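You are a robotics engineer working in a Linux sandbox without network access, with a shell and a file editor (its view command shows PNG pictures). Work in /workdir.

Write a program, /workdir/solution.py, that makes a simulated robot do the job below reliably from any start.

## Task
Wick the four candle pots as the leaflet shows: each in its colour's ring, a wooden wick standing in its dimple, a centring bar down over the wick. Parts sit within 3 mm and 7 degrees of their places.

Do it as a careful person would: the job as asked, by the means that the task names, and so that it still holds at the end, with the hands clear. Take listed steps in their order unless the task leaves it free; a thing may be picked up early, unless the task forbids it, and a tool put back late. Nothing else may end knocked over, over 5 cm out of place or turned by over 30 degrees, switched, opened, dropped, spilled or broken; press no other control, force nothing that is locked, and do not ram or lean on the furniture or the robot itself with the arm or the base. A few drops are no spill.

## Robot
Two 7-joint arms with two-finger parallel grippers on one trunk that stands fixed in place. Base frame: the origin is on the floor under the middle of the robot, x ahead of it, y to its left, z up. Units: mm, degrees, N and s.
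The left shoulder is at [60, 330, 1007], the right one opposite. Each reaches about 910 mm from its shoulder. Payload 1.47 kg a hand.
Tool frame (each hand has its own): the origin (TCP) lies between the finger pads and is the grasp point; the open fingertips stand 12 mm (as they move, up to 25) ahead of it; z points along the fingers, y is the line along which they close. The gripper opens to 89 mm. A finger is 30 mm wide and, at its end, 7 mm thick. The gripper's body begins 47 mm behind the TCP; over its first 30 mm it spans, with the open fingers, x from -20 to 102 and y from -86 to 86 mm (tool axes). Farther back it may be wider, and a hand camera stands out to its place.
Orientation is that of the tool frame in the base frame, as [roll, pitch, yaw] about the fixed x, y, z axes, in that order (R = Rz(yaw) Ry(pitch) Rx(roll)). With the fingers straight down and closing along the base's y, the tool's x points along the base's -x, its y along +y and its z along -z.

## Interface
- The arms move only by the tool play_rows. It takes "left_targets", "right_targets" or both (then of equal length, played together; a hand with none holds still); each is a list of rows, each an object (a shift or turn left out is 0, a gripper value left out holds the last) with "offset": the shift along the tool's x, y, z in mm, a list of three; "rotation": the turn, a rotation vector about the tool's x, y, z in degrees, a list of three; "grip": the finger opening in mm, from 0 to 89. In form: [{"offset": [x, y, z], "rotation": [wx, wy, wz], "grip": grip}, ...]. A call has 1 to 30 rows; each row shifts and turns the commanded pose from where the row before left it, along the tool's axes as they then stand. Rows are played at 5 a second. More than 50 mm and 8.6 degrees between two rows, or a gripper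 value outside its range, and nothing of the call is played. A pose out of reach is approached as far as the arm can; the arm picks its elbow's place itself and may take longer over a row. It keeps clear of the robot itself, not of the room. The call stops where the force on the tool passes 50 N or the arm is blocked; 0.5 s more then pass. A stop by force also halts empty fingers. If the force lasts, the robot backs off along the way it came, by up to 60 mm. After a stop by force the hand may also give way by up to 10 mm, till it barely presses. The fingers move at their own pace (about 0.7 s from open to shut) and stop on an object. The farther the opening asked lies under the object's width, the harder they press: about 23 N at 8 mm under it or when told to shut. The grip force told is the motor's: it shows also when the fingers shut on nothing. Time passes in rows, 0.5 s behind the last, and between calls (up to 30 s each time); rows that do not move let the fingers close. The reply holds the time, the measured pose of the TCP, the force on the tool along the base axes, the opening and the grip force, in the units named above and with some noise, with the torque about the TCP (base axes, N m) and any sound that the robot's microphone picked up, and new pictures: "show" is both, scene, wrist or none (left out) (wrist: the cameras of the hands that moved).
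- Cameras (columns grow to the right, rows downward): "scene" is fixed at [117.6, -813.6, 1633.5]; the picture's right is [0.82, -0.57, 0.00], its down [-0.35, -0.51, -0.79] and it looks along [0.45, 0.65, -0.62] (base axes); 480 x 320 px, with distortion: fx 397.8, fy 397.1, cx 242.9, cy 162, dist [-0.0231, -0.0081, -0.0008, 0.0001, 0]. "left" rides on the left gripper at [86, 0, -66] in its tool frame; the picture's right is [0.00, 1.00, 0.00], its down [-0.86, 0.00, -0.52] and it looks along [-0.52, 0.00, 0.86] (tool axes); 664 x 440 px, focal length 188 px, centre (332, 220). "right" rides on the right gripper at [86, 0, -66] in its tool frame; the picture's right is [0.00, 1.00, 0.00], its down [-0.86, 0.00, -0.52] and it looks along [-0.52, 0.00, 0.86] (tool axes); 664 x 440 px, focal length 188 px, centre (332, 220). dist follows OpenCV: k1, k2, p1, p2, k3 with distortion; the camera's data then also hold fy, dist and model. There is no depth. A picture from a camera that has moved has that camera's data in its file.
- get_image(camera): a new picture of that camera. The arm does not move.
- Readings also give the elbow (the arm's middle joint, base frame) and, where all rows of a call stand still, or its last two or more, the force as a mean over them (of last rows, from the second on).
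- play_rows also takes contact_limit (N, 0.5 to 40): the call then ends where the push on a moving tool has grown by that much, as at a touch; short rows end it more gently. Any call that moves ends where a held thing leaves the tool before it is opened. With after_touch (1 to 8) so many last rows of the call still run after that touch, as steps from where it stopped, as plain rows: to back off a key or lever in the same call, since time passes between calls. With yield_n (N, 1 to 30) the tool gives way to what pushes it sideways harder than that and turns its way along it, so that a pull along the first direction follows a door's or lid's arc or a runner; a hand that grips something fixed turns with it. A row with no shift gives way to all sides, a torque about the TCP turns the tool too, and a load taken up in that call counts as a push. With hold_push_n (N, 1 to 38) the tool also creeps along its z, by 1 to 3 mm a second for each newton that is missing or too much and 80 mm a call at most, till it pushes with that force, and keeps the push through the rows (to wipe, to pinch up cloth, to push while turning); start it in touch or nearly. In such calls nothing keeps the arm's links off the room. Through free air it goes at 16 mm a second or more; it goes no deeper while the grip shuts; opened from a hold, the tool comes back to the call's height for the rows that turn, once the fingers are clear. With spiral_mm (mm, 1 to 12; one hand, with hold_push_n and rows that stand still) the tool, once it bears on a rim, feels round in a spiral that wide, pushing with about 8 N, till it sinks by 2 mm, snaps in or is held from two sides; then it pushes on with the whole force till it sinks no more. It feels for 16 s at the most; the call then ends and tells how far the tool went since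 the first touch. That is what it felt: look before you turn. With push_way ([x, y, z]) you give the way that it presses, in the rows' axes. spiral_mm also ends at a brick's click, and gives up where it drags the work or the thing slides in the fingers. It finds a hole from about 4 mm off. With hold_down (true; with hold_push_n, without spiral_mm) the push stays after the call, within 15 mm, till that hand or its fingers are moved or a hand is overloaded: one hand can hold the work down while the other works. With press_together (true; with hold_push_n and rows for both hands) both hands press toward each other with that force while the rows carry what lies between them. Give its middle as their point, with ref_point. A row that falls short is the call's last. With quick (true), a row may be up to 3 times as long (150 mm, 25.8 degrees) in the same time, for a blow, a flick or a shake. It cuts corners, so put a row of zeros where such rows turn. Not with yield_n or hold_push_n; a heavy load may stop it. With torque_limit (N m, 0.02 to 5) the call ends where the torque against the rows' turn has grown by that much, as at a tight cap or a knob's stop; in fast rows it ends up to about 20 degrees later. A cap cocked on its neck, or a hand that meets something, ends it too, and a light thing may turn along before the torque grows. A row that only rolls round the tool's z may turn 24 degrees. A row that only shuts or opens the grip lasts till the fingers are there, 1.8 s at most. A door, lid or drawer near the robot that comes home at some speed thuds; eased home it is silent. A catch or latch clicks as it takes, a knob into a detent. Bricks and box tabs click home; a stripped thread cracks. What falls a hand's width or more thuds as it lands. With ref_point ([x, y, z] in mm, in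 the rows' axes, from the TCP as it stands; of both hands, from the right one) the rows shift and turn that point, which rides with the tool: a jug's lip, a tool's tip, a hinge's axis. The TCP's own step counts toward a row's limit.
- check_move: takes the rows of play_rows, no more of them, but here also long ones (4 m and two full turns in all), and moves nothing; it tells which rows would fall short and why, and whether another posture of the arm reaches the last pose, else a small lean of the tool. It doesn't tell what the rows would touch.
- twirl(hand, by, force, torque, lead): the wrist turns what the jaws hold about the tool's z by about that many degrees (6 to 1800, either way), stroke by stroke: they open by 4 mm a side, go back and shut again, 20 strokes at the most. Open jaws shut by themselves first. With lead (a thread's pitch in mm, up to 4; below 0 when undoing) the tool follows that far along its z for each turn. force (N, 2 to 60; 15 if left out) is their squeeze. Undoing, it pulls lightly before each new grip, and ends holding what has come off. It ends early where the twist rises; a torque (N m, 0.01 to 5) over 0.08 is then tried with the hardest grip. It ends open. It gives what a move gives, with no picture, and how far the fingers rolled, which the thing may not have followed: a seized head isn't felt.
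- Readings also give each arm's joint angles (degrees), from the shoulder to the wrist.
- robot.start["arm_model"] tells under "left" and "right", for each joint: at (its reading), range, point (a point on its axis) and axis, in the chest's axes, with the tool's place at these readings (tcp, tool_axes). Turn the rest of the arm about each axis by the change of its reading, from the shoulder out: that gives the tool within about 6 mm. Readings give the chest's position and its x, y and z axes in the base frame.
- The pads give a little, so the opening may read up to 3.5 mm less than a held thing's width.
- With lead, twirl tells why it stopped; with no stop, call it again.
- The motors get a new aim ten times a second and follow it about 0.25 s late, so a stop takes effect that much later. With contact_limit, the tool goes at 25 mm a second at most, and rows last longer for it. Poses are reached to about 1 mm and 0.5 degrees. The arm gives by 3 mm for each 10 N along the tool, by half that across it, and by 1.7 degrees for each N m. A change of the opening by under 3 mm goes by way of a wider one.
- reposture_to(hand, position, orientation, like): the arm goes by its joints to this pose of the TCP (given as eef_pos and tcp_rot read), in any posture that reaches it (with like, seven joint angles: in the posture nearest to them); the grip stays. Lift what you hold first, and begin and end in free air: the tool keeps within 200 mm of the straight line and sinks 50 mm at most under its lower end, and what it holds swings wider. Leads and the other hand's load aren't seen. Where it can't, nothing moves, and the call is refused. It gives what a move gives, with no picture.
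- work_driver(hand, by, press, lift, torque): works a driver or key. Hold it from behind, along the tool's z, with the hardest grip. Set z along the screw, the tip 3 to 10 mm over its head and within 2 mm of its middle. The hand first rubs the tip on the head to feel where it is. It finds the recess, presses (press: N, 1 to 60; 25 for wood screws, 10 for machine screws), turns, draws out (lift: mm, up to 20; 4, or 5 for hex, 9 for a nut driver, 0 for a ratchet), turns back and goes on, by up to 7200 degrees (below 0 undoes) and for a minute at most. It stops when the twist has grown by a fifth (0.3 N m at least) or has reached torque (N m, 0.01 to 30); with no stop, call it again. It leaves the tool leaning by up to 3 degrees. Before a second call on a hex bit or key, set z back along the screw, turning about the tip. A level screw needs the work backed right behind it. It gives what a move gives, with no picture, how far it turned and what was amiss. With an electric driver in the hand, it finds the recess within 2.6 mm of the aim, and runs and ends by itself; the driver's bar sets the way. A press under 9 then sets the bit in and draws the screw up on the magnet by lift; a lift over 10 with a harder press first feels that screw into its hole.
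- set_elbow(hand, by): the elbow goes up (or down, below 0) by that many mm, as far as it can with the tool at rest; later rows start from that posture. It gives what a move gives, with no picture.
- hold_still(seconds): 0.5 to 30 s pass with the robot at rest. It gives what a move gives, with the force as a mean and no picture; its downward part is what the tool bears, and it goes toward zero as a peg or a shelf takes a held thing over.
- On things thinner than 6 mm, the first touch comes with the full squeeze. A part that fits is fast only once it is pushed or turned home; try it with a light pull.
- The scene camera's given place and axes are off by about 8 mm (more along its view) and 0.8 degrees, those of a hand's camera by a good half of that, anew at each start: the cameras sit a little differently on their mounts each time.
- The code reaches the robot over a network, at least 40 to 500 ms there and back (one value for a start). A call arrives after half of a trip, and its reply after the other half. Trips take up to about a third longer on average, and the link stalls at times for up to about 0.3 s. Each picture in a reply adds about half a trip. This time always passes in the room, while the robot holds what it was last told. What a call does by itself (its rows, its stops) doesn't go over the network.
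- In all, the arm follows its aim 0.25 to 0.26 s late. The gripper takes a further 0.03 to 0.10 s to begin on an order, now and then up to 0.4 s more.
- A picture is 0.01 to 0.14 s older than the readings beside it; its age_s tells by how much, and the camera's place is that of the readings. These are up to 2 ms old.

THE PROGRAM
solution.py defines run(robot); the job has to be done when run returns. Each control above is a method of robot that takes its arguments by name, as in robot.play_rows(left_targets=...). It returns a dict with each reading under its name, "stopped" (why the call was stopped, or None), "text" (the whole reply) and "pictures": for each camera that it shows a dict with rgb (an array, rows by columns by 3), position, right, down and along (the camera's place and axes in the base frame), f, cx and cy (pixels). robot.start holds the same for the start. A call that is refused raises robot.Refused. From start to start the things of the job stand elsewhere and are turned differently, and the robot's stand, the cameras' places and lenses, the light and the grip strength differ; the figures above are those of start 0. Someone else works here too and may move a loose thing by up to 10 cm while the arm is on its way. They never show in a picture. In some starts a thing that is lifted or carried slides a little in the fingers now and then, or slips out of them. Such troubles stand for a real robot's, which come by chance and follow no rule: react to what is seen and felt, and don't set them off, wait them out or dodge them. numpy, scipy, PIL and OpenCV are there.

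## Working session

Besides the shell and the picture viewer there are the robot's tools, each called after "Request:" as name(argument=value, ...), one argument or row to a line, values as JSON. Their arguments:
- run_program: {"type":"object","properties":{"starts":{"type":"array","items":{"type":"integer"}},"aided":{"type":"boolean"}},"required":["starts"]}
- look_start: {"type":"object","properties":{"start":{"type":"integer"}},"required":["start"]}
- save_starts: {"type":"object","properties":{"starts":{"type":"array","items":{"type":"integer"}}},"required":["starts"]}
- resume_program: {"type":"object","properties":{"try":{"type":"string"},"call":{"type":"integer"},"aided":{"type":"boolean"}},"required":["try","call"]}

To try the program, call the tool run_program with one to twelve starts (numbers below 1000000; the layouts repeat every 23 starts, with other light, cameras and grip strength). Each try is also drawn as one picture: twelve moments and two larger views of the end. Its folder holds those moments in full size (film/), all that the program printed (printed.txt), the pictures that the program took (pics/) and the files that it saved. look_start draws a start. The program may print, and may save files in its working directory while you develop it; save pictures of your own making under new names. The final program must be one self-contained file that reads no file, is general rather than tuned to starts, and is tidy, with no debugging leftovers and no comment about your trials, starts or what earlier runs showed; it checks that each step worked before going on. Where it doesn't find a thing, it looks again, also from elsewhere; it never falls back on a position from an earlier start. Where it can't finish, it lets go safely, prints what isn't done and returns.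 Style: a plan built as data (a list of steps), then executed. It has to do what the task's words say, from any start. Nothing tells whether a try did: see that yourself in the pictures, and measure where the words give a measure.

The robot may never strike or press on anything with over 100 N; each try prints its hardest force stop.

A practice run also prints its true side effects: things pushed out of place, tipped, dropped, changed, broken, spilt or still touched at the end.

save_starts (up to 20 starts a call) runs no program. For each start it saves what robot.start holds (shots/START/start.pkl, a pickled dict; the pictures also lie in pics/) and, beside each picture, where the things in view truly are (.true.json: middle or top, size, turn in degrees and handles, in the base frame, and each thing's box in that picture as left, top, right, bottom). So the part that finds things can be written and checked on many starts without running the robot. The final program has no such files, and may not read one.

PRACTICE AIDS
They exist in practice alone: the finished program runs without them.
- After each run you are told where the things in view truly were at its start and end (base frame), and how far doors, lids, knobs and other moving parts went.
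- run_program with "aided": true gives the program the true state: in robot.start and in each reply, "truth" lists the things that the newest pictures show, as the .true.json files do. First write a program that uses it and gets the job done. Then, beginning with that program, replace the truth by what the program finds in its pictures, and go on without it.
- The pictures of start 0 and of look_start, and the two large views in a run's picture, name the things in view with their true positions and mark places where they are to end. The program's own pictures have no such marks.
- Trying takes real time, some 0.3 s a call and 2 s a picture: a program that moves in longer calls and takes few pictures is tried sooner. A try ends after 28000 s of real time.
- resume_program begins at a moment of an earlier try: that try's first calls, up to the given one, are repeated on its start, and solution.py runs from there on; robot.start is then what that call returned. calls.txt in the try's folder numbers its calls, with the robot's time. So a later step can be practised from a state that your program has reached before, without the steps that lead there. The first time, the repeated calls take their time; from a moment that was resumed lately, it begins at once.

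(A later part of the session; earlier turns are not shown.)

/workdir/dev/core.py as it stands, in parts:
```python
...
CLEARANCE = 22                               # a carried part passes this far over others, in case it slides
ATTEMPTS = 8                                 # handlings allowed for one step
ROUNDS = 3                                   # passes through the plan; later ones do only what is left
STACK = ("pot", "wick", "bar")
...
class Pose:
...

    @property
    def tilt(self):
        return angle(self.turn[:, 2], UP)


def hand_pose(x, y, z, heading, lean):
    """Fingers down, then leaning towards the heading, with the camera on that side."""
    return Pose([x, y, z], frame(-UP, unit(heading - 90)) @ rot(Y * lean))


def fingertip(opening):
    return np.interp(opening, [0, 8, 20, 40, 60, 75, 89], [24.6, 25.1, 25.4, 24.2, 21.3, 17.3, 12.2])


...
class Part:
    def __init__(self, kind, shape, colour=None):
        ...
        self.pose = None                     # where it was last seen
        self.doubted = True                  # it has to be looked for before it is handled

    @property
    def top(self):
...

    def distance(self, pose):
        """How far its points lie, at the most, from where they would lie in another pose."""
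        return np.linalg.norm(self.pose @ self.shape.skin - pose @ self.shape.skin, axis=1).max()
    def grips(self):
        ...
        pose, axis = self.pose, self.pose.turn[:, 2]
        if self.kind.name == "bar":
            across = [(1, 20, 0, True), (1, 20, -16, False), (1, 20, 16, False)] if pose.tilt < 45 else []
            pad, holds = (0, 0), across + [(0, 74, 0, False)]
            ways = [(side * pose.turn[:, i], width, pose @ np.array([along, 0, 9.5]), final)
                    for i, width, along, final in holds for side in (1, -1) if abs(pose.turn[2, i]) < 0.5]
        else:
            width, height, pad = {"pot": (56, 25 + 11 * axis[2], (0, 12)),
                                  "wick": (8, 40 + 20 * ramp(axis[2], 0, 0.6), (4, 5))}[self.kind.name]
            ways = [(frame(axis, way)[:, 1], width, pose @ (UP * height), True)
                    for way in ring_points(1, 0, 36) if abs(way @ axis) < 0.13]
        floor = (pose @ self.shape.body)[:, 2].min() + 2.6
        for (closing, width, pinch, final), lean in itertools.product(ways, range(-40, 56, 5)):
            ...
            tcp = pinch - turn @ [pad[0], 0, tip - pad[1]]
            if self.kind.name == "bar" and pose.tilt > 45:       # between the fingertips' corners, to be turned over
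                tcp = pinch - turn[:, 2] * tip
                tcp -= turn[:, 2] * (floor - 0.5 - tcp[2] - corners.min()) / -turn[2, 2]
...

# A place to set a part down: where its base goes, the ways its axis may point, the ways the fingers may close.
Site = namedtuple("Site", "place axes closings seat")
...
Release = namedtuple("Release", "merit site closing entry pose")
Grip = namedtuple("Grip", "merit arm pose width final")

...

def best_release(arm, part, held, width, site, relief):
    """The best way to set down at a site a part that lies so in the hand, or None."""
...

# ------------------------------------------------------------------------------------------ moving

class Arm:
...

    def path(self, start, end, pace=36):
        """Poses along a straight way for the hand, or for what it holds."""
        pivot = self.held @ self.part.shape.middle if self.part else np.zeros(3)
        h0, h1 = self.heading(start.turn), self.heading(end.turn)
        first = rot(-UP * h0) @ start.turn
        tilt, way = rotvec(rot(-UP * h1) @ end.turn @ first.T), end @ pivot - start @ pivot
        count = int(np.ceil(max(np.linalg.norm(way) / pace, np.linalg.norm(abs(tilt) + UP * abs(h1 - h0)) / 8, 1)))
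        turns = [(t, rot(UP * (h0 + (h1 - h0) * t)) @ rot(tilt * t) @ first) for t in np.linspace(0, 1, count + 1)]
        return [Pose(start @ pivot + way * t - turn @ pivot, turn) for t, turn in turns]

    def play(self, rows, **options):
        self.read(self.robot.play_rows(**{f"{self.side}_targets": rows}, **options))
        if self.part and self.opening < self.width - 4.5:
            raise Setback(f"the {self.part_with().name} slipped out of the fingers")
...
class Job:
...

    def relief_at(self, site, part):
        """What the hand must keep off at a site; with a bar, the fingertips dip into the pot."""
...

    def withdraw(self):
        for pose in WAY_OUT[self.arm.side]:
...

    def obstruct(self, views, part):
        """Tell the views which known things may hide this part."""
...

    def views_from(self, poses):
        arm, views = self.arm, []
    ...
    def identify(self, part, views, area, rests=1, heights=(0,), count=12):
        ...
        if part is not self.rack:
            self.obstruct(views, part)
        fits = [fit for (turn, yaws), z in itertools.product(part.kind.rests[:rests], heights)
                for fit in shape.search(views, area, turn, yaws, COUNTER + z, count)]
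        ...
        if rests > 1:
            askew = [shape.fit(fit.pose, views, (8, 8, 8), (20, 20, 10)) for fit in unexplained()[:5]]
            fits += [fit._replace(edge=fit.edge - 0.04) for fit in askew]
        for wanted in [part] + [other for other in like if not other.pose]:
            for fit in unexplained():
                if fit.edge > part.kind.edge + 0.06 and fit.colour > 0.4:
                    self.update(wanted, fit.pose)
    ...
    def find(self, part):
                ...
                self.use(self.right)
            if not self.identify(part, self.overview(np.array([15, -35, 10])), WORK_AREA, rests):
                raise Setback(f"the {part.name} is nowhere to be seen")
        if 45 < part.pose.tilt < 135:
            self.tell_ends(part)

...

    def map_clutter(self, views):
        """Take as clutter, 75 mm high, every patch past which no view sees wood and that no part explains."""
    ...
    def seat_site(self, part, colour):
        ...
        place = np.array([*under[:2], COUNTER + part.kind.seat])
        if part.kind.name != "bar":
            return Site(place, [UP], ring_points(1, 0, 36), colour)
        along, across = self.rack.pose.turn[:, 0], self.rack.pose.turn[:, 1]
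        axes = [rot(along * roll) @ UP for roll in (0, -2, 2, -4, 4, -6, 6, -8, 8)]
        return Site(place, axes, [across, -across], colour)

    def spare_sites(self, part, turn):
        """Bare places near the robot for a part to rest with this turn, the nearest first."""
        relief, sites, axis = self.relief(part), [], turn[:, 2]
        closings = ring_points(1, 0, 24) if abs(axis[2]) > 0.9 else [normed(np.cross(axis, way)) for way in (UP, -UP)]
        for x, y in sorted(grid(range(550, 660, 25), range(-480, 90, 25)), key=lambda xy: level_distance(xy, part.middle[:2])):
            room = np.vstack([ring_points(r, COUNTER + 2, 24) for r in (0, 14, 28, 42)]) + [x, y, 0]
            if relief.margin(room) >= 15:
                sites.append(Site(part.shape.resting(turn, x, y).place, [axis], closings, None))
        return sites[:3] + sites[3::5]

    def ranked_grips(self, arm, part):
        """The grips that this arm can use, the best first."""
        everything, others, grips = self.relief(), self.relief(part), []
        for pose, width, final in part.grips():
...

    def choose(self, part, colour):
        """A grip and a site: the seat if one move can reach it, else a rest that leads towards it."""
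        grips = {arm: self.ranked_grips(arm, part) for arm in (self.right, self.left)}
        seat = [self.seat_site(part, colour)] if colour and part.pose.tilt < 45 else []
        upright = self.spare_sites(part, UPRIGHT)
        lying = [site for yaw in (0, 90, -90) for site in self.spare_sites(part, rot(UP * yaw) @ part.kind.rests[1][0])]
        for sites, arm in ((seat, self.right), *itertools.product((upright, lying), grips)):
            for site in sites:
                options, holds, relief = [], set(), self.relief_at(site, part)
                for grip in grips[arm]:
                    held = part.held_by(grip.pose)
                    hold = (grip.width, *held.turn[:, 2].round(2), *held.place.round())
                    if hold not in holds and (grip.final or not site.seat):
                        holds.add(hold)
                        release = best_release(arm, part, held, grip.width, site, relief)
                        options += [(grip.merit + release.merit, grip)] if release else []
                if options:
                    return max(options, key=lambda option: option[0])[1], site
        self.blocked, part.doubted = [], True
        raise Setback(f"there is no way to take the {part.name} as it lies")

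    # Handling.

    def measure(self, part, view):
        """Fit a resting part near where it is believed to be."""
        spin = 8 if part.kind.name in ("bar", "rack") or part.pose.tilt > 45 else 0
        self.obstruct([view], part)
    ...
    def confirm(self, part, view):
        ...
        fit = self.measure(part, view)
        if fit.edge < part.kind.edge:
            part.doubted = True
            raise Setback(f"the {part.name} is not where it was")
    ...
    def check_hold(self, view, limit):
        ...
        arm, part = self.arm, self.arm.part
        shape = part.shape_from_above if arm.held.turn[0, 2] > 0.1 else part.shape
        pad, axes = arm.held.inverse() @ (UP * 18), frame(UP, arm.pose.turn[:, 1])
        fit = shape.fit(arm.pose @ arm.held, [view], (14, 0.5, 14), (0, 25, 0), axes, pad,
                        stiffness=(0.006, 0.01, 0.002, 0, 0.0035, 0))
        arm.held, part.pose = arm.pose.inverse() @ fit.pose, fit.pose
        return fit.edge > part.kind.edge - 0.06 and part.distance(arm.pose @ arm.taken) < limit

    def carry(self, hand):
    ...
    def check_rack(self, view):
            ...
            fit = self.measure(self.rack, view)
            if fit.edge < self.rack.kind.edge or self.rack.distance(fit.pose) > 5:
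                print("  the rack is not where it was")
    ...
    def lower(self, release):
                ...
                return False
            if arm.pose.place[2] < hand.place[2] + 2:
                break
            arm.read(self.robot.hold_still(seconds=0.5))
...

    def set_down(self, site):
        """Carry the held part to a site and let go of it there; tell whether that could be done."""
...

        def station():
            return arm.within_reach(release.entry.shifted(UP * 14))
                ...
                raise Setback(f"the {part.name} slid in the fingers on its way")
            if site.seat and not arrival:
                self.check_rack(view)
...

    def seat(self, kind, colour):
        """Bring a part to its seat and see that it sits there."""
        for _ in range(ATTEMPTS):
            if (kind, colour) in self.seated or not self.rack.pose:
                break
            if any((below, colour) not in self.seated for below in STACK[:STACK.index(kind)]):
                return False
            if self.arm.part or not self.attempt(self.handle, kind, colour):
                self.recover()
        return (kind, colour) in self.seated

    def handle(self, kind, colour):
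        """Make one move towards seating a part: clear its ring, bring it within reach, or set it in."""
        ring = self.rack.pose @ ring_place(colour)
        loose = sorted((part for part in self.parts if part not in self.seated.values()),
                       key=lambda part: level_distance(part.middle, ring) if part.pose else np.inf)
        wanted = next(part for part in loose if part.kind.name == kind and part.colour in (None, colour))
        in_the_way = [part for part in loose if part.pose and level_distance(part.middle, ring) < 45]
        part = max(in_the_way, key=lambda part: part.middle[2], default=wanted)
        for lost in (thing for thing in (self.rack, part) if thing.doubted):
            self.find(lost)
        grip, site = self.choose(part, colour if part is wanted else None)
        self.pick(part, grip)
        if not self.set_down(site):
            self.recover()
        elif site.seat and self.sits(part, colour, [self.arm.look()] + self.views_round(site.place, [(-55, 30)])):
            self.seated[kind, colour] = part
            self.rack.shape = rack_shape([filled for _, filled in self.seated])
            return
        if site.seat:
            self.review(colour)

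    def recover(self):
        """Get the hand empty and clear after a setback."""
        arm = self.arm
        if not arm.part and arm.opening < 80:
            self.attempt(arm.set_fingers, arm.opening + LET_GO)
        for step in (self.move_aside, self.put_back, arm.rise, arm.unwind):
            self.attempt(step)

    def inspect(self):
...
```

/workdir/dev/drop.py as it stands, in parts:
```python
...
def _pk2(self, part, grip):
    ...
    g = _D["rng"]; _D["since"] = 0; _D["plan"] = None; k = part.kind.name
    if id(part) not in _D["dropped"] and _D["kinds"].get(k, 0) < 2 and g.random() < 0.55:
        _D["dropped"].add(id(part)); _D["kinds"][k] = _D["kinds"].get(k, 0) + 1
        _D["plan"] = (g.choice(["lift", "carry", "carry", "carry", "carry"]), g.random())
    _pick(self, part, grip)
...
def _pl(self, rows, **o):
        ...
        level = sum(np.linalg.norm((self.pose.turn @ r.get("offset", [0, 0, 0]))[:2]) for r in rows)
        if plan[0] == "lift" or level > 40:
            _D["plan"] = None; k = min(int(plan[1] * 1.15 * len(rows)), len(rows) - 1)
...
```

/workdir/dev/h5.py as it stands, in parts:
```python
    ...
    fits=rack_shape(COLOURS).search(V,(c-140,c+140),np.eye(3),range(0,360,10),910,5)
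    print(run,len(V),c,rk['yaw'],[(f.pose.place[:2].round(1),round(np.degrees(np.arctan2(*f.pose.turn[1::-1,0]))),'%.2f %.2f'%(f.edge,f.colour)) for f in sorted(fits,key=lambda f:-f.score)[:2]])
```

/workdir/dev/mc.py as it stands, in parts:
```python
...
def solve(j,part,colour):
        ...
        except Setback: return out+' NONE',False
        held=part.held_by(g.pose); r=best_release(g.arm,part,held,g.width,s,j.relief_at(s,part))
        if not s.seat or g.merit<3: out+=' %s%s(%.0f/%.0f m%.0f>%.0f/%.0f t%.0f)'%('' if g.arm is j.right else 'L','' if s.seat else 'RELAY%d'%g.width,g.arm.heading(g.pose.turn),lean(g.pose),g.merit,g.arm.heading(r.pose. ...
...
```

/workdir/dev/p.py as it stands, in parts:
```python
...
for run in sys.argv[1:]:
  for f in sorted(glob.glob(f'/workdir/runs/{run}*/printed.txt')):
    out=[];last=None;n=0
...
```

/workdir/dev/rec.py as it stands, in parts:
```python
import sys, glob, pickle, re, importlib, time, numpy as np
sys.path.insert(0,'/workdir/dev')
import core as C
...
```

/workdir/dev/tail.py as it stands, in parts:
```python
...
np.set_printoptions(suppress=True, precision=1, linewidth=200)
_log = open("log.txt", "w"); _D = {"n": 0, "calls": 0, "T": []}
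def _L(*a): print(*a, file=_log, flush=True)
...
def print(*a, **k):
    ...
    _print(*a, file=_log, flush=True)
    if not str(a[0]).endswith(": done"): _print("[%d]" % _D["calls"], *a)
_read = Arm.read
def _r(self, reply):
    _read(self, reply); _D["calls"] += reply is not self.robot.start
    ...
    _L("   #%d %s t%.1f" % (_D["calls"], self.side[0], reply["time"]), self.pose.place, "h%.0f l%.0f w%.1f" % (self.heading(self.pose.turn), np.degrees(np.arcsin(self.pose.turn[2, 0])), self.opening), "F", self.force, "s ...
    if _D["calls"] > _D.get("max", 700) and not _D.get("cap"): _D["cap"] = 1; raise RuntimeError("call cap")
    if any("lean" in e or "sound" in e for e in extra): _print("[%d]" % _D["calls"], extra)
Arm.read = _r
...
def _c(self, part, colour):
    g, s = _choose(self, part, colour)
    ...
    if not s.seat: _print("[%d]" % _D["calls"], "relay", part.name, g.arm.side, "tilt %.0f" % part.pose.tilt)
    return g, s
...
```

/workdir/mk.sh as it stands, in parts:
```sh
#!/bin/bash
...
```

```bash
cd /workdir; S(){ grep -E "#($2) " runs/$1/log.txt | sed -e 's/ F \[[^]]*\]//' -e 's/hand out of reach, approached as far as the arm can//' -e 's/(1 is at the shoulder)//' -e 's/heldErr[^J]*tilt [0-9]*//' -e 's/  */ /g' | cut -c1-230; }; S 012_start17 "365|366"; S 012_start22 "187|188"; S 012_start21 "467|468"; S 012_start18 "409|410|411|412|413|432|433"; cat > dev/h9.py <<'E'
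import sys; sys.path.insert(0,'/workdir/dev')
from rec import *
fs=[f for f in sorted(glob.glob('/workdir/runs/012_start20/v*.pkl')) if 372<int(f[-8:-4])<386]
V=[load(f)[1] for f in fs]; sh=bar_shape(); ims=[]
for yaw in (-12,168,-102,78):
    f=sh.fit(sh.resting(rot(UP*yaw)@KINDS['bar'].rests[1][0],629,102),V[:3],(10,10,0),(0,0,25)); print(yaw,f.pose@sh.middle,"%.2f %.2f"%f[1:])
for v in V[:6]:
    u,w=v.project(np.array([629,102,920.])).astype(int); u=np.clip(u,60,600); w=np.clip(w,60,380)
    ims.append(cv2.resize(np.vstack([v.rgb[w-50:w+50,u-50:u+50],np.repeat((v.hues[5,w-50:w+50,u-50:u+50]*255).astype('u1')[...,None],3,2)]),None,fx=2,fy=2))
save(ims,6)
E
OMP_NUM_THREADS=1 python dev/h9.py
```

```text
 #365 r t715.0 [ 725.5 -58.7 1045. ] h-131 l-25 w23.6 st610 J [ 2 37 27 63 -3 61 153] 
 #366 r t716.8 [ 714.6 -70. 1044.5] h-109 l-17 w88.5 st649 ['right : row 4 (row 4: the arm is stretched; short by 3.0 mm and 8.0 degrees)'] J [ 10 56 27 26 -8 92 132] 
 #187 r t563.3 [ 751.5 -213.8 1045. ] h-105 l-25 w75.7 st640 J [ 2 47 -2 41 26 85 105] 
 #188 r t564.8 [ 750.6 -215.5 1046. ] h-101 l-23 w88.7 st648 ['right : row 1 (row 1: the arm is stretched; short by 2.0 mm and 4.0 degrees)'] J [ 1 55 1 25 22 94 106] 
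 #467 r t777.8 [606.1 -90. 984. ] h-14 l45 w8.6 st420 J [ 10 8 22 118 -63 37 92] 
 #468 r t781.6 [608.7 -66.8 988.1] h69 l-22 w8.6 st648 ['right : row 15 (row 15: the arm is stretched; short by 3.0 mm and 8.0 degrees)'] J [ 28 61 21 20 -32 118 -39] 
 #409 r t802.0 [ 452.5 -380.9 1151. ] h0 l20 w88.9 st424 J [ 27 -35 -25 121 -16 71 7] 
 #410 l t804.4 [ 420.8 99.4 1248.9] h-180 l-0 w88.9 st602 J [ 48 1 -16 67 0 111 -148] [108.6, 297.4, 1298.7]
 #411 l t807.5 [ 499.3 61.9 1171.2] h-89 l-0 w88.9 st603 J [ 52 14 -26 67 6 101 -62] [149.2, 252.5, 1281.0]
 #412 l t809.1 [ 581.4 90.7 1057.6] h-70 l15 w88.9 st532 J [ 45 12 -28 92 19 69 -58] [151.6, 273.1, 1286.6]
 #413 l t810.1 [ 581.2 90.5 1057.9] h-70 l15 w88.9 st532 J [ 45 12 -28 92 18 69 -58] [151.6, 273.1, 1286.6]
 #432 l t837.3 [ 666.6 4.9 1044.1] h90 l-35 w41.5 st599 J [ 35 36 -28 65 52 77 93] [250.1, 228.7, 1216.8]
 #433 l t840.5 [ 640.8 11.9 1062.7] h64 l-30 w41.5 st648 ['left : row 4 (row 4: the arm is stretched; short by 5.0 mm and 5.0 degrees)'] J [ 20 57 -18 20 47 107 86] [319.2, 248.0, 1126.9]
-12 [624.5 102.8 920. ] 0.37 0.85
168 [627.5 102.6 920. ] 0.30 0.81
-102 [619.   95.1 920. ] -0.02 0.44
78 [619.1  92.5 920. ] -0.04 0.46
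```

View /workdir/m.png

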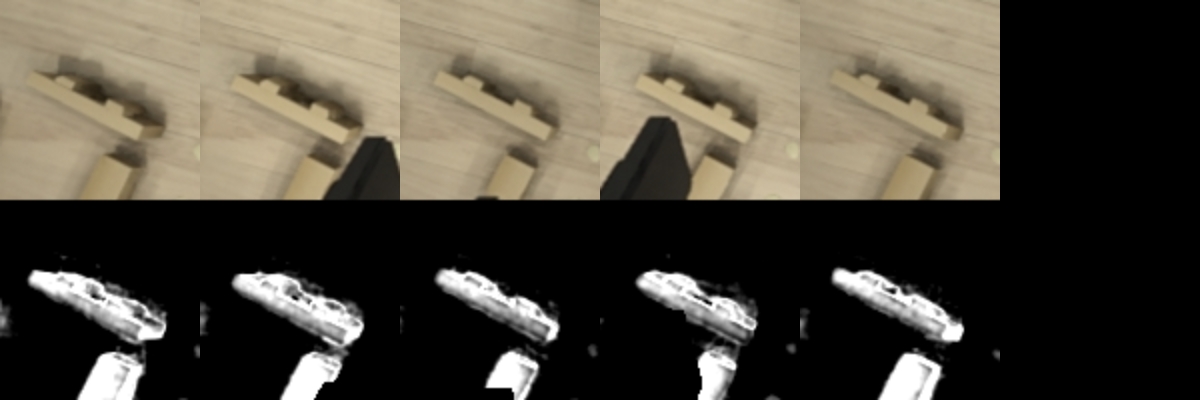

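```bash
cd /workdir; cat > dev/h10.py <<'E'
import sys; sys.path.insert(0,'/workdir/dev')
from rec import *
def mk(z0,f0,f1,w=1,lo=1):
    edges = box_edges(UP * (14+z0)/2, np.array([37, 10, (14-z0)/2]), 1, 6) + circle_edges(5.2, 14, 1, False, 2)
    edges += circle_edges(5.2, 9, -1, False) + circle_edges(9, 5, -1, False, 0.5)
    if w:
        for s in (1,-1): edges+=[r for r in box_edges(np.array([s*(f0+f1)/2,0,z0/2]),np.array([(f1-f0)/2,10,z0/2]),w,6) if r[2]<z0-.1]
    b=bar_shape(); return Shape(edges,{'bar':b.skin},[b.body])
def views(run,a,b): return [load(f)[1] for f in sorted(glob.glob(f'/workdir/runs/{run}/v*.pkl')) if a<int(f[-8:-4])<b]
A=views('012_start20',372,386)[:6]; B=views('012_start21',508,520)[:3]
R=KINDS['bar'].rests
def test(*p):
    sh=mk(*p)
    a=[sh.fit(sh.resting(rot(UP*y)@R[1][0],627,102),A,(8,8,0),(0,0,10)).edge for y in(-12,168)]
    b=[sh.fit(sh.resting(rot(UP*-21)@t,724,24),B,(6,6,0),(0,0,8)).edge for t in (R[2][0],R[0][0])]
    c=[sh.fit(sh.resting(rot(UP*y)@t,*xy),V,(6,6,0),(0,0,8)).edge for V,xy,y in((A,(561,88),-13),(B,(617,143),8)) for t in (R[0][0],R[2][0])]
    print(p,'side',np.round(np.array(a)*100),'down',np.round(np.array(b)*100),'up',np.round(np.array(c)*100))
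test(5,0,0,0)
for z0 in (6,7,8,9): test(z0,0,0,0)
for f0,f1 in ((11,24),(10,19),(11,21),(12,20),(13,23),(9,20)): test(7,f0,f1)
E
OMP_NUM_THREADS=1 python dev/h10.py
```

```text
(5, 0, 0, 0) side [38. 31.] down [45. 35.] up [52. 26. 59. 31.]
(6, 0, 0, 0) side [36. 30.] down [45. 35.] up [53. 25. 60. 31.]
(7, 0, 0, 0) side [34. 27.] down [44. 35.] up [53. 26. 60. 30.]
(8, 0, 0, 0) side [33. 25.] down [44. 35.] up [53. 26. 60. 30.]
(9, 0, 0, 0) side [31. 24.] down [43. 35.] up [53. 27. 60. 29.]
(7, 11, 24) side [29. 20.] down [42. 34.] up [46. 22. 51. 20.]
(7, 10, 19) side [29. 19.] down [39. 33.] up [46. 22. 50. 20.]
(7, 11, 21) side [31. 19.] down [42. 34.] up [46. 22. 51. 20.]
(7, 12, 20) side [30. 19.] down [41. 34.] up [46. 21. 51. 20.]
(7, 13, 23) side [28. 20.] down [39. 35.] up [46. 22. 51. 19.]
(7, 9, 20) side [28. 19.] down [38. 34.] up [46. 22. 51. 20.]
```

```bash
cd /workdir; . dev/L.sh; python dev/t.py 012_start5 wick 600 700 | cut -c1-120; awk '/#(61[0-9]|6[2-9][0-9]) /{split($1,a,"#");c=a[2];p=1} /#700 /{exit} p&&/choose|fit measure|found|touch|not where/{print c,$0}' runs/012_start5/log.txt | sed -e 's/ J \[.*//' -e 's/  */ /g' | cut -c1-125 | head -24
```

```text
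600 [528, -30, 946] t0 y-116 [383, -163, 8] t96 y-156
615 found wick [681.1 -35.9 908. ] tilt 7
622 found wick [539.5 -26.2 933.7] tilt 2
622 choose wick [539.5 -26.2 933.7] tilt 2 right h10 l15 w8 m7.5 -> [ 705.8 -112.5 927. ] yellow
624 fit measure wick 1 [538.3 -28.1 933.7] d [-1.2 -1.9 0. ] [0. 0. 0.] e0.25 c0.99
630 fit measure wick 1 [537.1 -28.7 933.7] d [-1.3 -0.6 0. ] [0. 0. 0.] e0.17 c1.00
630 the wick is not where it was
638 found wick [686.5 -39.8 902.3] tilt 7
645 found wick [533.6 -28.2 921.7] tilt 8
645 choose wick [533.6 -28.2 921.7] tilt 8 right h20 l15 w8 m4.3 -> [ 705.8 -112.5 927. ] yellow
647 fit measure wick 1 [529.7 -29.3 921.7] d [-3.9 -1.1 0. ] [0. 0. 0.] e0.24 c1.00
648 fit measure wick 1 [529.7 -29.3 921.7] d [-0. -0. 0.] [0. 0. 0.] e0.23 c1.00
648 the wick is not where it was
656 found wick [691.1 -33.1 972.8] tilt 17
656 choose wick [691.1 -33.1 972.8] tilt 17 right h18 l25 w8 m6.2 -> [ 705.8 -112.5 927. ] yellow
658 fit measure wick 1 [697.8 -32.7 972.8] d [6.7 0.3 0. ] [0. 0. 0.] e0.14 c0.62
658 the wick is not where it was
666 found wick [539.4 -25.3 934.9] tilt 8
666 choose wick [539.4 -25.3 934.9] tilt 8 right h10 l20 w8 m6.9 -> [ 705.8 -112.5 927. ] yellow
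668 fit measure wick 1 [542.9 -25.3 934.9] d [3.5 0.1 0. ] [0. 0. 0.] e0.21 c0.57
668 the wick is not where it was
```

```bash
cd /workdir; . dev/L.sh; python dev/t.py 012_start5 wick 366 600 | cut -c1-120; python dev/t.py 012_start5 bar 465 480 | cut -c1-140;  python dev/t.py 012_start5 bar 518 530 | cut -c1-140
```

```text
366 [530, -31, 946] t0 y-117 [544, -60, 918] t96 y84
525 [529, -30, 946] t0 y-116 [383, -163, 8] t96 y-156
538 [528, -30, 946] t0 y-116 [383, -163, 8] t96 y-156
465 [554, 49, 917] t0 y-21 [542, 150, 917] t0 y-6 [678, 67, 917] t0 y-10 [654, 141, 917] t0 y16
468 [554, 49, 917] t0 y-21 [542, 150, 917] t0 y-6 [677, 67, 937] t0 y-9 [654, 141, 917] t0 y16
474 [554, 49, 917] t0 y-21 [542, 150, 917] t0 y-6 [638, 58, 917] t0 y-6 [654, 141, 917] t0 y16
519 [553, 49, 937] t0 y-21 [542, 150, 917] t0 y-6 [654, 141, 917] t0 y16
525 [558, -31, 917] t0 y44 [542, 150, 917] t0 y-6 [654, 141, 917] t0 y16
```

```bash
cd /workdir; python - <<'E'
s=open('dev/core.py').read()
def R(a,b,n=1):
    global s
    assert s.count(a)==n,(s.count(a),a)
    s=s.replace(a,b)
def B(a,b,new):
    global s
    i=s.index(a); j=s.index(b,i); s=s[:i]+new+s[j:]
R('''        self.doubted = True                  # it has to be looked for before it is handled
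''','''        self.doubted = True                  # it has to be looked for before it is handled
        self.setbacks = 0
''')
R('''    def distance(self, pose):
        """How far its points''','''    @property
    def fallen(self):
        return self.pose.tilt > 45

    def suits(self, kind, colour):
        return self.kind.name == kind and self.colour in (None, colour)

    def shows_in(self, fit, spare=0.0):
        """Whether a fit is good enough to be this part; a bar that is not upright has fewer clear edges."""
        return fit.edge > self.kind.edge + spare - 0.08 * (self.kind.name == "bar" and fit.pose.tilt > 45)

    def distance(self, pose):
        """How far its points''')
B('''        if self.kind.name == "bar":
            across''','''        floor = ''','''        if self.kind.name == "bar":
            pad, holds = (0, 0), ((1, 20, 0, True), (1, 20, -16, False), (1, 20, 16, False), (0, 74, 0, False))
            ways = [(side * pose.turn[:, i], width, pose @ np.array([along, 0, 9.5]), final)
                    for i, width, along, final in holds for side in (1, -1) if abs(pose.turn[2, i]) < 0.5]
        else:
            width, height, pad = {"pot": (56, 25 + 11 * axis[2], (0, 12)),
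                                  "wick": (8, 40 + 20 * ramp(axis[2], 0, 0.6), (4, 5))}[self.kind.name]
            heights = [height, height + 7] if 15 < pose.tilt < 60 else [height]
            ways = [(frame(axis, way)[:, 1], width, pose @ (UP * height), True)
                    for height in heights for way in ring_points(1, 0, 36) if abs(way @ axis) < 0.13]
''')
R('''            if self.kind.name == "bar" and pose.tilt > 45:       # between the fingertips' corners, to be turned over
''','''            if width == 74 and self.fallen:  # midway between the fingertips' corners, to be turned over
''')
B('# A place to set a part down','Grip = namedtuple','''# A place to set a part down: where its base goes, the way its axis points, the ways the fingers may close,
# the tilts that it tolerates (about axes across and along that closing), and the ring's colour if it is a seat.
Site = namedtuple("Site", "place axis closings tilts seat")
# The hand hovers at entry, comes straight down and ends at pose.
Release = namedtuple("Release", "merit site closing entry pose")
''')
B('def best_release','# ------------------------------------------------------------------------------------------ moving','''def best_release(arm, part, held, width, sites, relief):
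    """The best way to set down at one of some sites a part that lies so in the hand, or None."""
    options, in_hand, pivot = [], frame(held.turn[:, 2], Y).T, part.kind.height / 2
    for site in sites:
        hover, threaded = part.kind.hover if site.seat else 15, bool(site.seat) and part.kind.name == "bar"
        cost = 0 if site.seat else 0.006 * level_distance(site.place, part.pose.place)
        for closing, tilt in itertools.product(site.closings, site.tilts):
            square = frame(site.axis, closing)
            pose, level = (Pose(site.place + site.axis * pivot - turn @ (held @ (UP * pivot)), turn)
                           for turn in (square @ rot(tilt) @ in_hand, square @ in_hand))
            value = merit(arm, pose, width + LET_GO, relief, 8 if threaded else hover) - 0.5 * np.linalg.norm(tilt)
            if value == -np.inf or part.kind.name == "bar" and abs((pose @ held).turn[2, 0]) > 0.5:
                continue
            # A bar that is far out goes onto its wick with the hand turned to the front, and is then swung in line.
            for twist in range(0, 91 if threaded else 1, 5):
                entry = level.turned(-UP * twist * np.sign(arm.heading(pose.turn)), site.place) if threaded else pose
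                if arm.stretch(entry.shifted(UP * hover)) <= REACH - 4 * threaded:
                    options.append(Release(value - cost - 0.02 * twist, site, closing, entry.shifted(UP * hover), pose))
                    break
    return max(options, key=lambda option: option.merit, default=None)


''')
B('    def path(self','    def play(self','''    def path(self, start, end, pace=36):
        """Poses along a straight way for the hand, or for what it holds, drawn in where it would be out of reach."""
        pivot = self.held @ self.part.shape.middle if self.part else np.zeros(3)
        h0, h1 = self.heading(start.turn), self.heading(end.turn)
        first = rot(-UP * h0) @ start.turn
        tilt, way = rotvec(rot(-UP * h1) @ end.turn @ first.T), end @ pivot - start @ pivot
        count = int(np.ceil(max(np.linalg.norm(way) / pace, np.linalg.norm(abs(tilt) + UP * abs(h1 - h0)) / 8, 1)))
        turns = [(t, rot(UP * (h0 + (h1 - h0) * t)) @ rot(tilt * t) @ first) for t in np.arange(1, count) / count]
        poses = [start, *(self.within_reach(Pose(start @ pivot + way * t - turn @ pivot, turn)) for t, turn in turns), end]
        too_long = any(np.linalg.norm(a.place - b.place) > 48 for a, b in zip(poses, poses[1:]))
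        return self.path(start, end, pace / 2) if too_long and pace > 4 else poses

''')
B('    def obstruct(self, views, part):','    def views_from','''    def obstruct(self, views, part, shun_its_like=False):
        """Tell the views which known things may hide this part, and which must not be mistaken for it."""
        arm, known = self.arm, [other for other in self.parts if other is not part and not other.doubted]
        for view in views:
            bodies, eye = [view.hand @ arm.held @ arm.part.shape.body] if arm.part not in (None, part) else [], view.camera.place
            for other in known:
                nearness = 0.1 if shun_its_like and other.shape is part.shape else 1
                bodies.append(eye + (other.pose @ other.shape.body - eye) * nearness)
            view.obstruct(bodies)

''')
R('''            self.obstruct(views, part)
        fits = [fit for''','''            self.obstruct(views, part, shun_its_like=True)
        fits = [fit for''')
R('''            askew = [shape.fit(fit.pose, views, (8, 8, 8), (20, 20, 10)) for fit in unexplained()[:5]]
''','''            askew = [shape.fit(fit.pose, views, (10, 10, 10), (40, 40, 20)) for fit in unexplained()[:6]]
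            askew = [shape.fit(fit.pose, views, (4, 4, 4), (12, 12, 12)) for fit in askew]
''')
R("if fit.edge > part.kind.edge + 0.06 and fit.colour > 0.4:","if part.shows_in(fit, 0.06) and fit.colour > 0.4:")
R('''            if not self.identify(part, self.overview(np.array([15, -35, 10])), WORK_AREA, rests):
''','''            shift = 35 * unit(100 * part.setbacks - 70) + 10 * UP
            if not self.identify(part, self.overview(shift), WORK_AREA, rests):
                part.pose = part.pose if part is self.rack else None
''')
B('        if part.kind.name != "bar":\n            return Site','    def ranked_grips','''        if part.kind.name != "bar":
            return Site(place, UP, ring_points(1, 0, 36), [0 * X], colour)
        across = self.rack.pose.turn[:, 1]
        return Site(place, UP, [across, -across], [X * roll for roll in range(-8, 9, 2)], colour)

    def spare_sites(self, part, *turns):
        """Bare places near the robot for a part to rest with one of these turns: the nearest, and some farther."""
        relief, room = self.relief(part), np.vstack([ring_points(radius, COUNTER + 2, 24) for radius in (0, 14, 28, 42)])
        spots = [spot for spot in grid(range(550, 660, 25), range(-480, 90, 25), [0]) if relief.margin(room + spot) >= 15]
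        spots.sort(key=lambda spot: level_distance(spot, part.middle))
        sites = []
        for (x, y, _), turn in itertools.product(spots[:3] + spots[5::len(spots) // 6 + 1], turns):
            axis = turn[:, 2]
            closings = ring_points(1, 0, 18) if abs(axis[2]) > 0.9 else [normed(np.cross(axis, up)) for up in (UP, -UP)]
            tilts = [Y * pitch for pitch in ((0, -8, 8) if part.fallen else (0,))]
            sites.append(Site(part.shape.resting(turn, x, y).place, axis, closings, tilts, None))
        return sites

''')
B('    def choose(self','    # Handling.','''    def choose(self, part, colour):
        """A grip and where to go with it: the seat if one move can reach it, else rests that lead towards it."""
        grips = {arm: self.ranked_grips(arm, part) for arm in (self.right, self.left)}
        seat = [self.seat_site(part, colour)] if colour and not part.fallen else []
        rests = [[UPRIGHT]]
        if part.fallen:
            rests.append([rot(UP * yaw) @ part.kind.rests[1][0] for yaw in (0, 90, -90)])
        if part.pose.tilt > 135:
            rests.append([UPSIDE_DOWN])
        spare = [self.spare_sites(part, *turns) for turns in rests]
        for sites, arm in ((seat, self.right), *itertools.product(spare, grips)):
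            options, holds, relief = [], set(), self.relief_at(part, colour if sites is seat else None)
            for grip in grips[arm]:
                held = part.held_by(grip.pose)
                hold = (grip.width, *held.turn[:, 2].round(2), *held.place.round())
                if hold not in holds and (grip.final or sites is not seat):
                    holds.add(hold)
                    release = best_release(arm, part, held, grip.width, sites, relief)
                    options += [(grip.merit + release.merit, grip)] if release else []
            if options:
                return max(options, key=lambda option: option[0])[1], sites
        self.blocked, part.doubted = [], True
        raise Setback(f"there is no way to take the {part.name} as it lies")

''')
B('    def relief_at','    def withdraw','''    def relief_at(self, part, seat):
        """What the hand must keep off as it sets a part down; with a bar, the fingertips dip into the seat's pot."""
        return self.relief(part, part.kind.name == "bar" and self.seated.get(("pot", seat)))

''')
R('''part.kind.name in ("bar", "rack") or part.pose.tilt > 45''','''part.kind.name in ("bar", "rack") or part.pose.tilt > 15''')
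R('''        if fit.edge < part.kind.edge:
            part.doubted = True''','''        if not part.shows_in(fit):
            part.doubted = True''')
R('''        shape = part.shape_from_above if arm.held.turn[0, 2] > 0.1 else part.shape
''','''        shape = part.shape_from_above if arm.held.turn[0, 2] > 0.1 and not part.fallen else part.shape
        stiffness = np.array([0.006, 0.01, 0.002, 0, 0.0035, 0]) + 0.008 * part.fallen
''')
R('''        fit = shape.fit(arm.pose @ arm.held, [view], (14, 0.5, 14), (0, 25, 0), axes, pad,
                        stiffness=(0.006, 0.01, 0.002, 0, 0.0035, 0))
        arm.held, part.pose = arm.pose.inverse() @ fit.pose, fit.pose
        return fit.edge > part.kind.edge - 0.06 and part.distance(arm.pose @ arm.taken) < limit
''','''        fit = shape.fit(arm.pose @ arm.held, [view], (14, 0.5, 14), (0, 25, 0), axes, pad, stiffness)
        arm.held = arm.pose.inverse() @ fit.pose
        slide = np.linalg.norm(arm.held @ shape.skin - arm.taken @ shape.skin, axis=1).max()
        return slide < limit and (part.fallen or part.shows_in(fit, -0.06))
''')
R("if fit.edge < self.rack.kind.edge or self","if not self.rack.shows_in(fit) or self")
R("            if arm.pose.place[2] < hand.place[2] + 2:\n                break","            if arm.pose.place[2] < hand.place[2] + 2 or not site.seat:\n                break")
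B('    def set_down(self','        def station','''    def set_down(self, sites):
        """Carry the held part to one of these sites and let go of it there; tell whether that could be done."""
        arm, part, seat = self.arm, self.arm.part, sites[0].seat

        def plan(earlier=None):
            now = [self.seat_site(part, seat)] if seat else [earlier.site] if earlier else sites
            if earlier:
                now = [now[0]._replace(closings=[max(now[0].closings, key=lambda closing: closing @ earlier.closing)])]
            return best_release(arm, part, arm.held, arm.width, now, self.relief_at(part, seat))

''')
R("            if site.seat and not arrival:","            if seat and not arrival:")
R('''        if fit.edge < part.kind.edge:
            print(f"  the {part.name} is not seen''','''        if not part.shows_in(fit):
            print(f"  the {part.name} is not seen''')
B('    def seat(self, kind','    def recover','''    def seat(self, kind, colour):
        """Bring a part to its seat and see that it sits there."""
        for _ in range(ATTEMPTS):
            if (kind, colour) in self.seated or not self.rack.pose:
                break
            if any((below, colour) not in self.seated for below in STACK[:STACK.index(kind)]):
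                return False
            part = self.next_part(kind, colour)
            if part.setbacks >= PATIENCE:
                return False
            if self.arm.part or not self.attempt(self.handle, part, colour if part.suits(kind, colour) else None):
                part.setbacks += 1
                self.recover()
        return (kind, colour) in self.seated

    def next_part(self, kind, colour):
        """The part to handle next for a seat: one that is in the way there, else the handiest of those that suit."""
        ring = self.rack.pose @ ring_place(colour)
        loose = [part for part in self.parts if part not in self.seated.values()]
        in_the_way = [part for part in loose if part.pose and level_distance(part.middle, ring) < 45]
        if in_the_way:
            return max(in_the_way, key=lambda part: part.middle[2])
        return min((part for part in loose if part.suits(kind, colour)), key=lambda part: (
            part.setbacks // 3, 0 if part.doubted else 1000 * part.fallen + level_distance(part.middle, ring)))

    def handle(self, part, colour):
        """Make one move with a part: find it, take it off a ring or to a handier place, or seat it at this colour."""
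        for lost in (self.rack, part):
            if lost.doubted:
                return self.find(lost)
        grip, sites = self.choose(part, colour)
        self.pick(part, grip)
        seat, done = sites[0].seat, self.set_down(sites)
        if not done:
            self.recover()
        elif seat and self.sits(part, seat, [self.arm.look()] + self.views_round(sites[0].place, [(-55, 30)])):
            self.seated[part.kind.name, seat] = part
            self.rack.shape = rack_shape([filled for _, filled in self.seated])
            return True
        if seat:
            self.review(seat)
        return done and not seat

''')
R('''ATTEMPTS = 8                                 # handlings allowed for one step
''','''ATTEMPTS = 16                                # searches and handlings allowed for one step
PATIENCE = 10                                # setbacks after which a part is given up
''')
open('dev/core.py','w').write(s)
t=open('dev/tail.py').read()
t=t.replace('"->", s.place, s.seat)','"->", s[0].place, s[0].seat)').replace("if not s.seat:","if not s[0].seat:")
t=t.replace('''_D["cap"] = 1; raise RuntimeError("call cap")''','''_D["cap"] = 1; _print("call cap"); import os, sys; sys.stdout.flush(); raise SystemExit''')
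t=t.replace('''    if not str(a[0]).endswith(": done"): _print("[%d]" % _D["calls"], *a)''','''    if not str(a[0]).endswith(": done"):
        _print("[%d]" % _D["calls"], *a, file=_ev, flush=True)
        if str(a[0]).startswith(("All four", "Not in")): _print(*a)''').replace('_log = open("log.txt", "w");','_log = open("log.txt", "w"); _ev = open("events.txt", "w");')
t=t.replace('''_print("[%d]" % _D["calls"], "relay",''','''print("relay",''').replace('''_print("[%d]" % _D["calls"], extra)''','''print(extra)''')
open('dev/tail.py','w').write(t)
m=open('dev/mc.py').read()
m=m.replace("j.relief_at(s,part))","j.relief_at(part,s[0].seat)); s=r.site")
open('dev/mc.py','w').write(m)
E
sed -i 's#printed.txt#events.txt#' dev/p.py
cat > dev/h11.py <<'E'
import sys; sys.path.insert(0,'/workdir/dev')
from rec import *
class Rb: pass
def test(run,a,b,name):
    fs=[f for f in sorted(glob.glob(f'/workdir/runs/{run}/v*.pkl')) if a<int(f[-8:-4])<b][:3]
    L=[load(f) for f in fs]; V=[x[1] for x in L]; T=[t for t in L[1][0]['truth'] if kind(t) and 'tilt' in t and t['name']!='candle wick' and 'tin' not in t['name'].split()]
    r=Rb(); r.start=pickle.load(open('/workdir/shots/0/start.pkl','rb')); j=Job(r)
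    odd=max([t for t in T if name in t['name']],key=lambda t:t['tilt']); part=[p for p in j.parts if name in p.name][0]
    for t in T:
        c=[p for p in j.parts if p is not part and p.doubted and p.kind.name==kind(t) and (p.colour or '') in t['name']]
        if t is not odd and c: j.update(c[0],tpose(t))
    for p in j.parts:
        if p is not part and p.doubted: p.pose=Pose([0,0,0.]); p.doubted=False
    m=np.array(odd['centre']); t0=time.time()
    ok=j.identify(part,V,(m[:2]-140,m[:2]+140),len(part.kind.rests),(0,18,62),5)
    print(run,odd['centre'],odd['tilt'],'->',ok and (part.pose@(UP*part.kind.height/2),round(part.pose.tilt)),'%.0fs'%(time.time()-t0))
test('012_start18',205,214,'wick'); test('012_start22',33,45,'pink'); test('012_start20',372,386,'bar'); test('012_start21',508,520,'bar'); test('012_start5',202,214,'wick'); test('011_start5',218,225,'blue')
E
export OMP_NUM_THREADS=1; python dev/h11.py; time python dev/mc.py plain 23 | cut -c1-150
```

```text
012_start18 [684.0, -93.0, 963.0] 36 -> (array([689.4, -94. , 969.9]), 144) 4s
012_start22 [769.0, -220.0, 945.0] 34 -> (array([ 769.4, -220.1,  945.8]), 144) 9s
012_start20 [629.0, 102.0, 920.0] 90 -> (array([629. , 101.7, 920.5]), 94) 7s
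012_start21 [724.0, 24.0, 917.0] 180 -> (array([723.7,  24.4, 917. ]), 180) 7s
012_start5 [544.0, -60.0, 918.0] 96 -> (array([543.6, -60. , 918.2]), 96) 4s
011_start5 [590.0, -265.0, 938.0] 90 -> (array([ 590.6, -265.1,  937.8]), 90) 8s
pot 0 failed 0 relay 0 left 0
wick 0 failed 0 relay 0 left 0
bar 92 failed 0 relay 4 left 0
4 bar [769.  62.] tilt0 yaw-32  RELAY74(58/40 m3>10/40 t0)
9 bar [708.  41.] tilt0 yaw1  (1/25 m3>94/25 t0)
10 bar [607. 195.] tilt0 yaw-21  (-21/50 m3>74/50 t0)
12 bar [654. 197.] tilt0 yaw-19  RELAY74(71/55 m1>10/55 t0)
16 bar [762.  89.] tilt0 yaw-5  RELAY20(-5/55 m-1>10/55 t0)
17 bar [738.  73.] tilt0 yaw-29  RELAY74(61/35 m4>10/35 t0)
real	0m19.949s
user	0m36.005s
sys	0m1.358s
```

```bash
cd /workdir; python - <<'E'
s=open('dev/core.py').read()
i=s.index('        if 45 < part.pose.tilt < 135:\n'); j=s.index('    def map_clutter')
s=s[:i]+'''        if 20 < part.pose.tilt < 160:
            axis = unit(np.degrees(np.arctan2(*part.pose.turn[1::-1, 2])))
            poses = [hand_pose(*(part.middle + way * axis - 20 * X), 15 * self.arm.sign, 30) for way in (140, 0, -140)]
            self.tell_ends(part, self.views_from(poses))

    def tell_ends(self, part, views):
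        """Settle which way round a part lies or leans, from views along it; from above both ways look alike."""
        centre, across = part.pose @ (UP * part.kind.height / 2), normed(np.cross(part.pose.turn[:, 2], UP))
        self.obstruct(views, part, shun_its_like=True)
        starts = [part.pose.turned(180 * about, centre) for about in (0 * UP, UP, across)]
        fits = [part.shape.fit(start, views, (9, 9, 9), (10, 10, 10), stiffness=0.002) for start in starts]
        part.pose = max(fits, key=lambda fit: fit.score).pose

'''+s[j:]
open('dev/core.py','w').write(s)
t=open('dev/h11.py').read()
t=t.replace("    print(run,","    if ok and 20<part.pose.tilt<160: j.tell_ends(part,V)\n    print(run,")
open('dev/h11.py','w').write(t)
E
export OMP_NUM_THREADS=1; python dev/h11.py; time python dev/mc.py fall 72 4,12 | cut -c1-170
```

```text
012_start18 [684.0, -93.0, 963.0] 36 -> (array([684.7, -93.2, 963.7]), 36) 4s
012_start22 [769.0, -220.0, 945.0] 34 -> (array([ 769.4, -220.1,  945.8]), 144) 12s
012_start20 [629.0, 102.0, 920.0] 90 -> (array([629. , 101.7, 920.5]), 94) 11s
012_start21 [724.0, 24.0, 917.0] 180 -> (array([723.7,  24.4, 917. ]), 180) 9s
012_start5 [544.0, -60.0, 918.0] 96 -> (array([544.3, -60. , 918.6]), 94) 4s
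011_start5 [590.0, -265.0, 938.0] 90 -> (array([ 590.5, -265.2,  937.1]), 90) 12s
pot 0 failed 0 relay 0 left 0
wick 30 failed 1 relay 12 left 1
bar 42 failed 5 relay 31 left 22
7 bar [676. 178.] tilt90 yaw-161  NONE
12 bar [771.  32.] tilt90 yaw-101  NONE
14 wick [ 557. -210.] tilt96 yaw17  NONE
16 bar [774.  65.] tilt90 yaw98  NONE
16 bar [725. 101.] tilt90 yaw5  NONE
18 bar [573. -69.] tilt90 yaw-6  NONE
real	2m3.114s
user	3m59.041s
sys	0m3.939s
```

```bash
cd /workdir; python - <<'E'
t=open('dev/drop.py').read()
t=t.replace('_D["kinds"].get(k, 0) < 2 and g.random() < 0.55','_D["kinds"].get(k, 0) < (2 if k == "wick" else 1) and g.random() < 0.55')
t=t.replace('["lift", "carry", "carry", "carry", "carry"]','["rise", "carry"]')
t=t.replace('if plan[0] == "lift" or level > 40:','_D["since"] += 1\n        if plan[0] == "rise" and _D["since"] == 2 or level > 40:')
open('dev/drop.py','w').write(t)
E
./mk.sh dbg dev/drop.py
```

```text
(no output)
```

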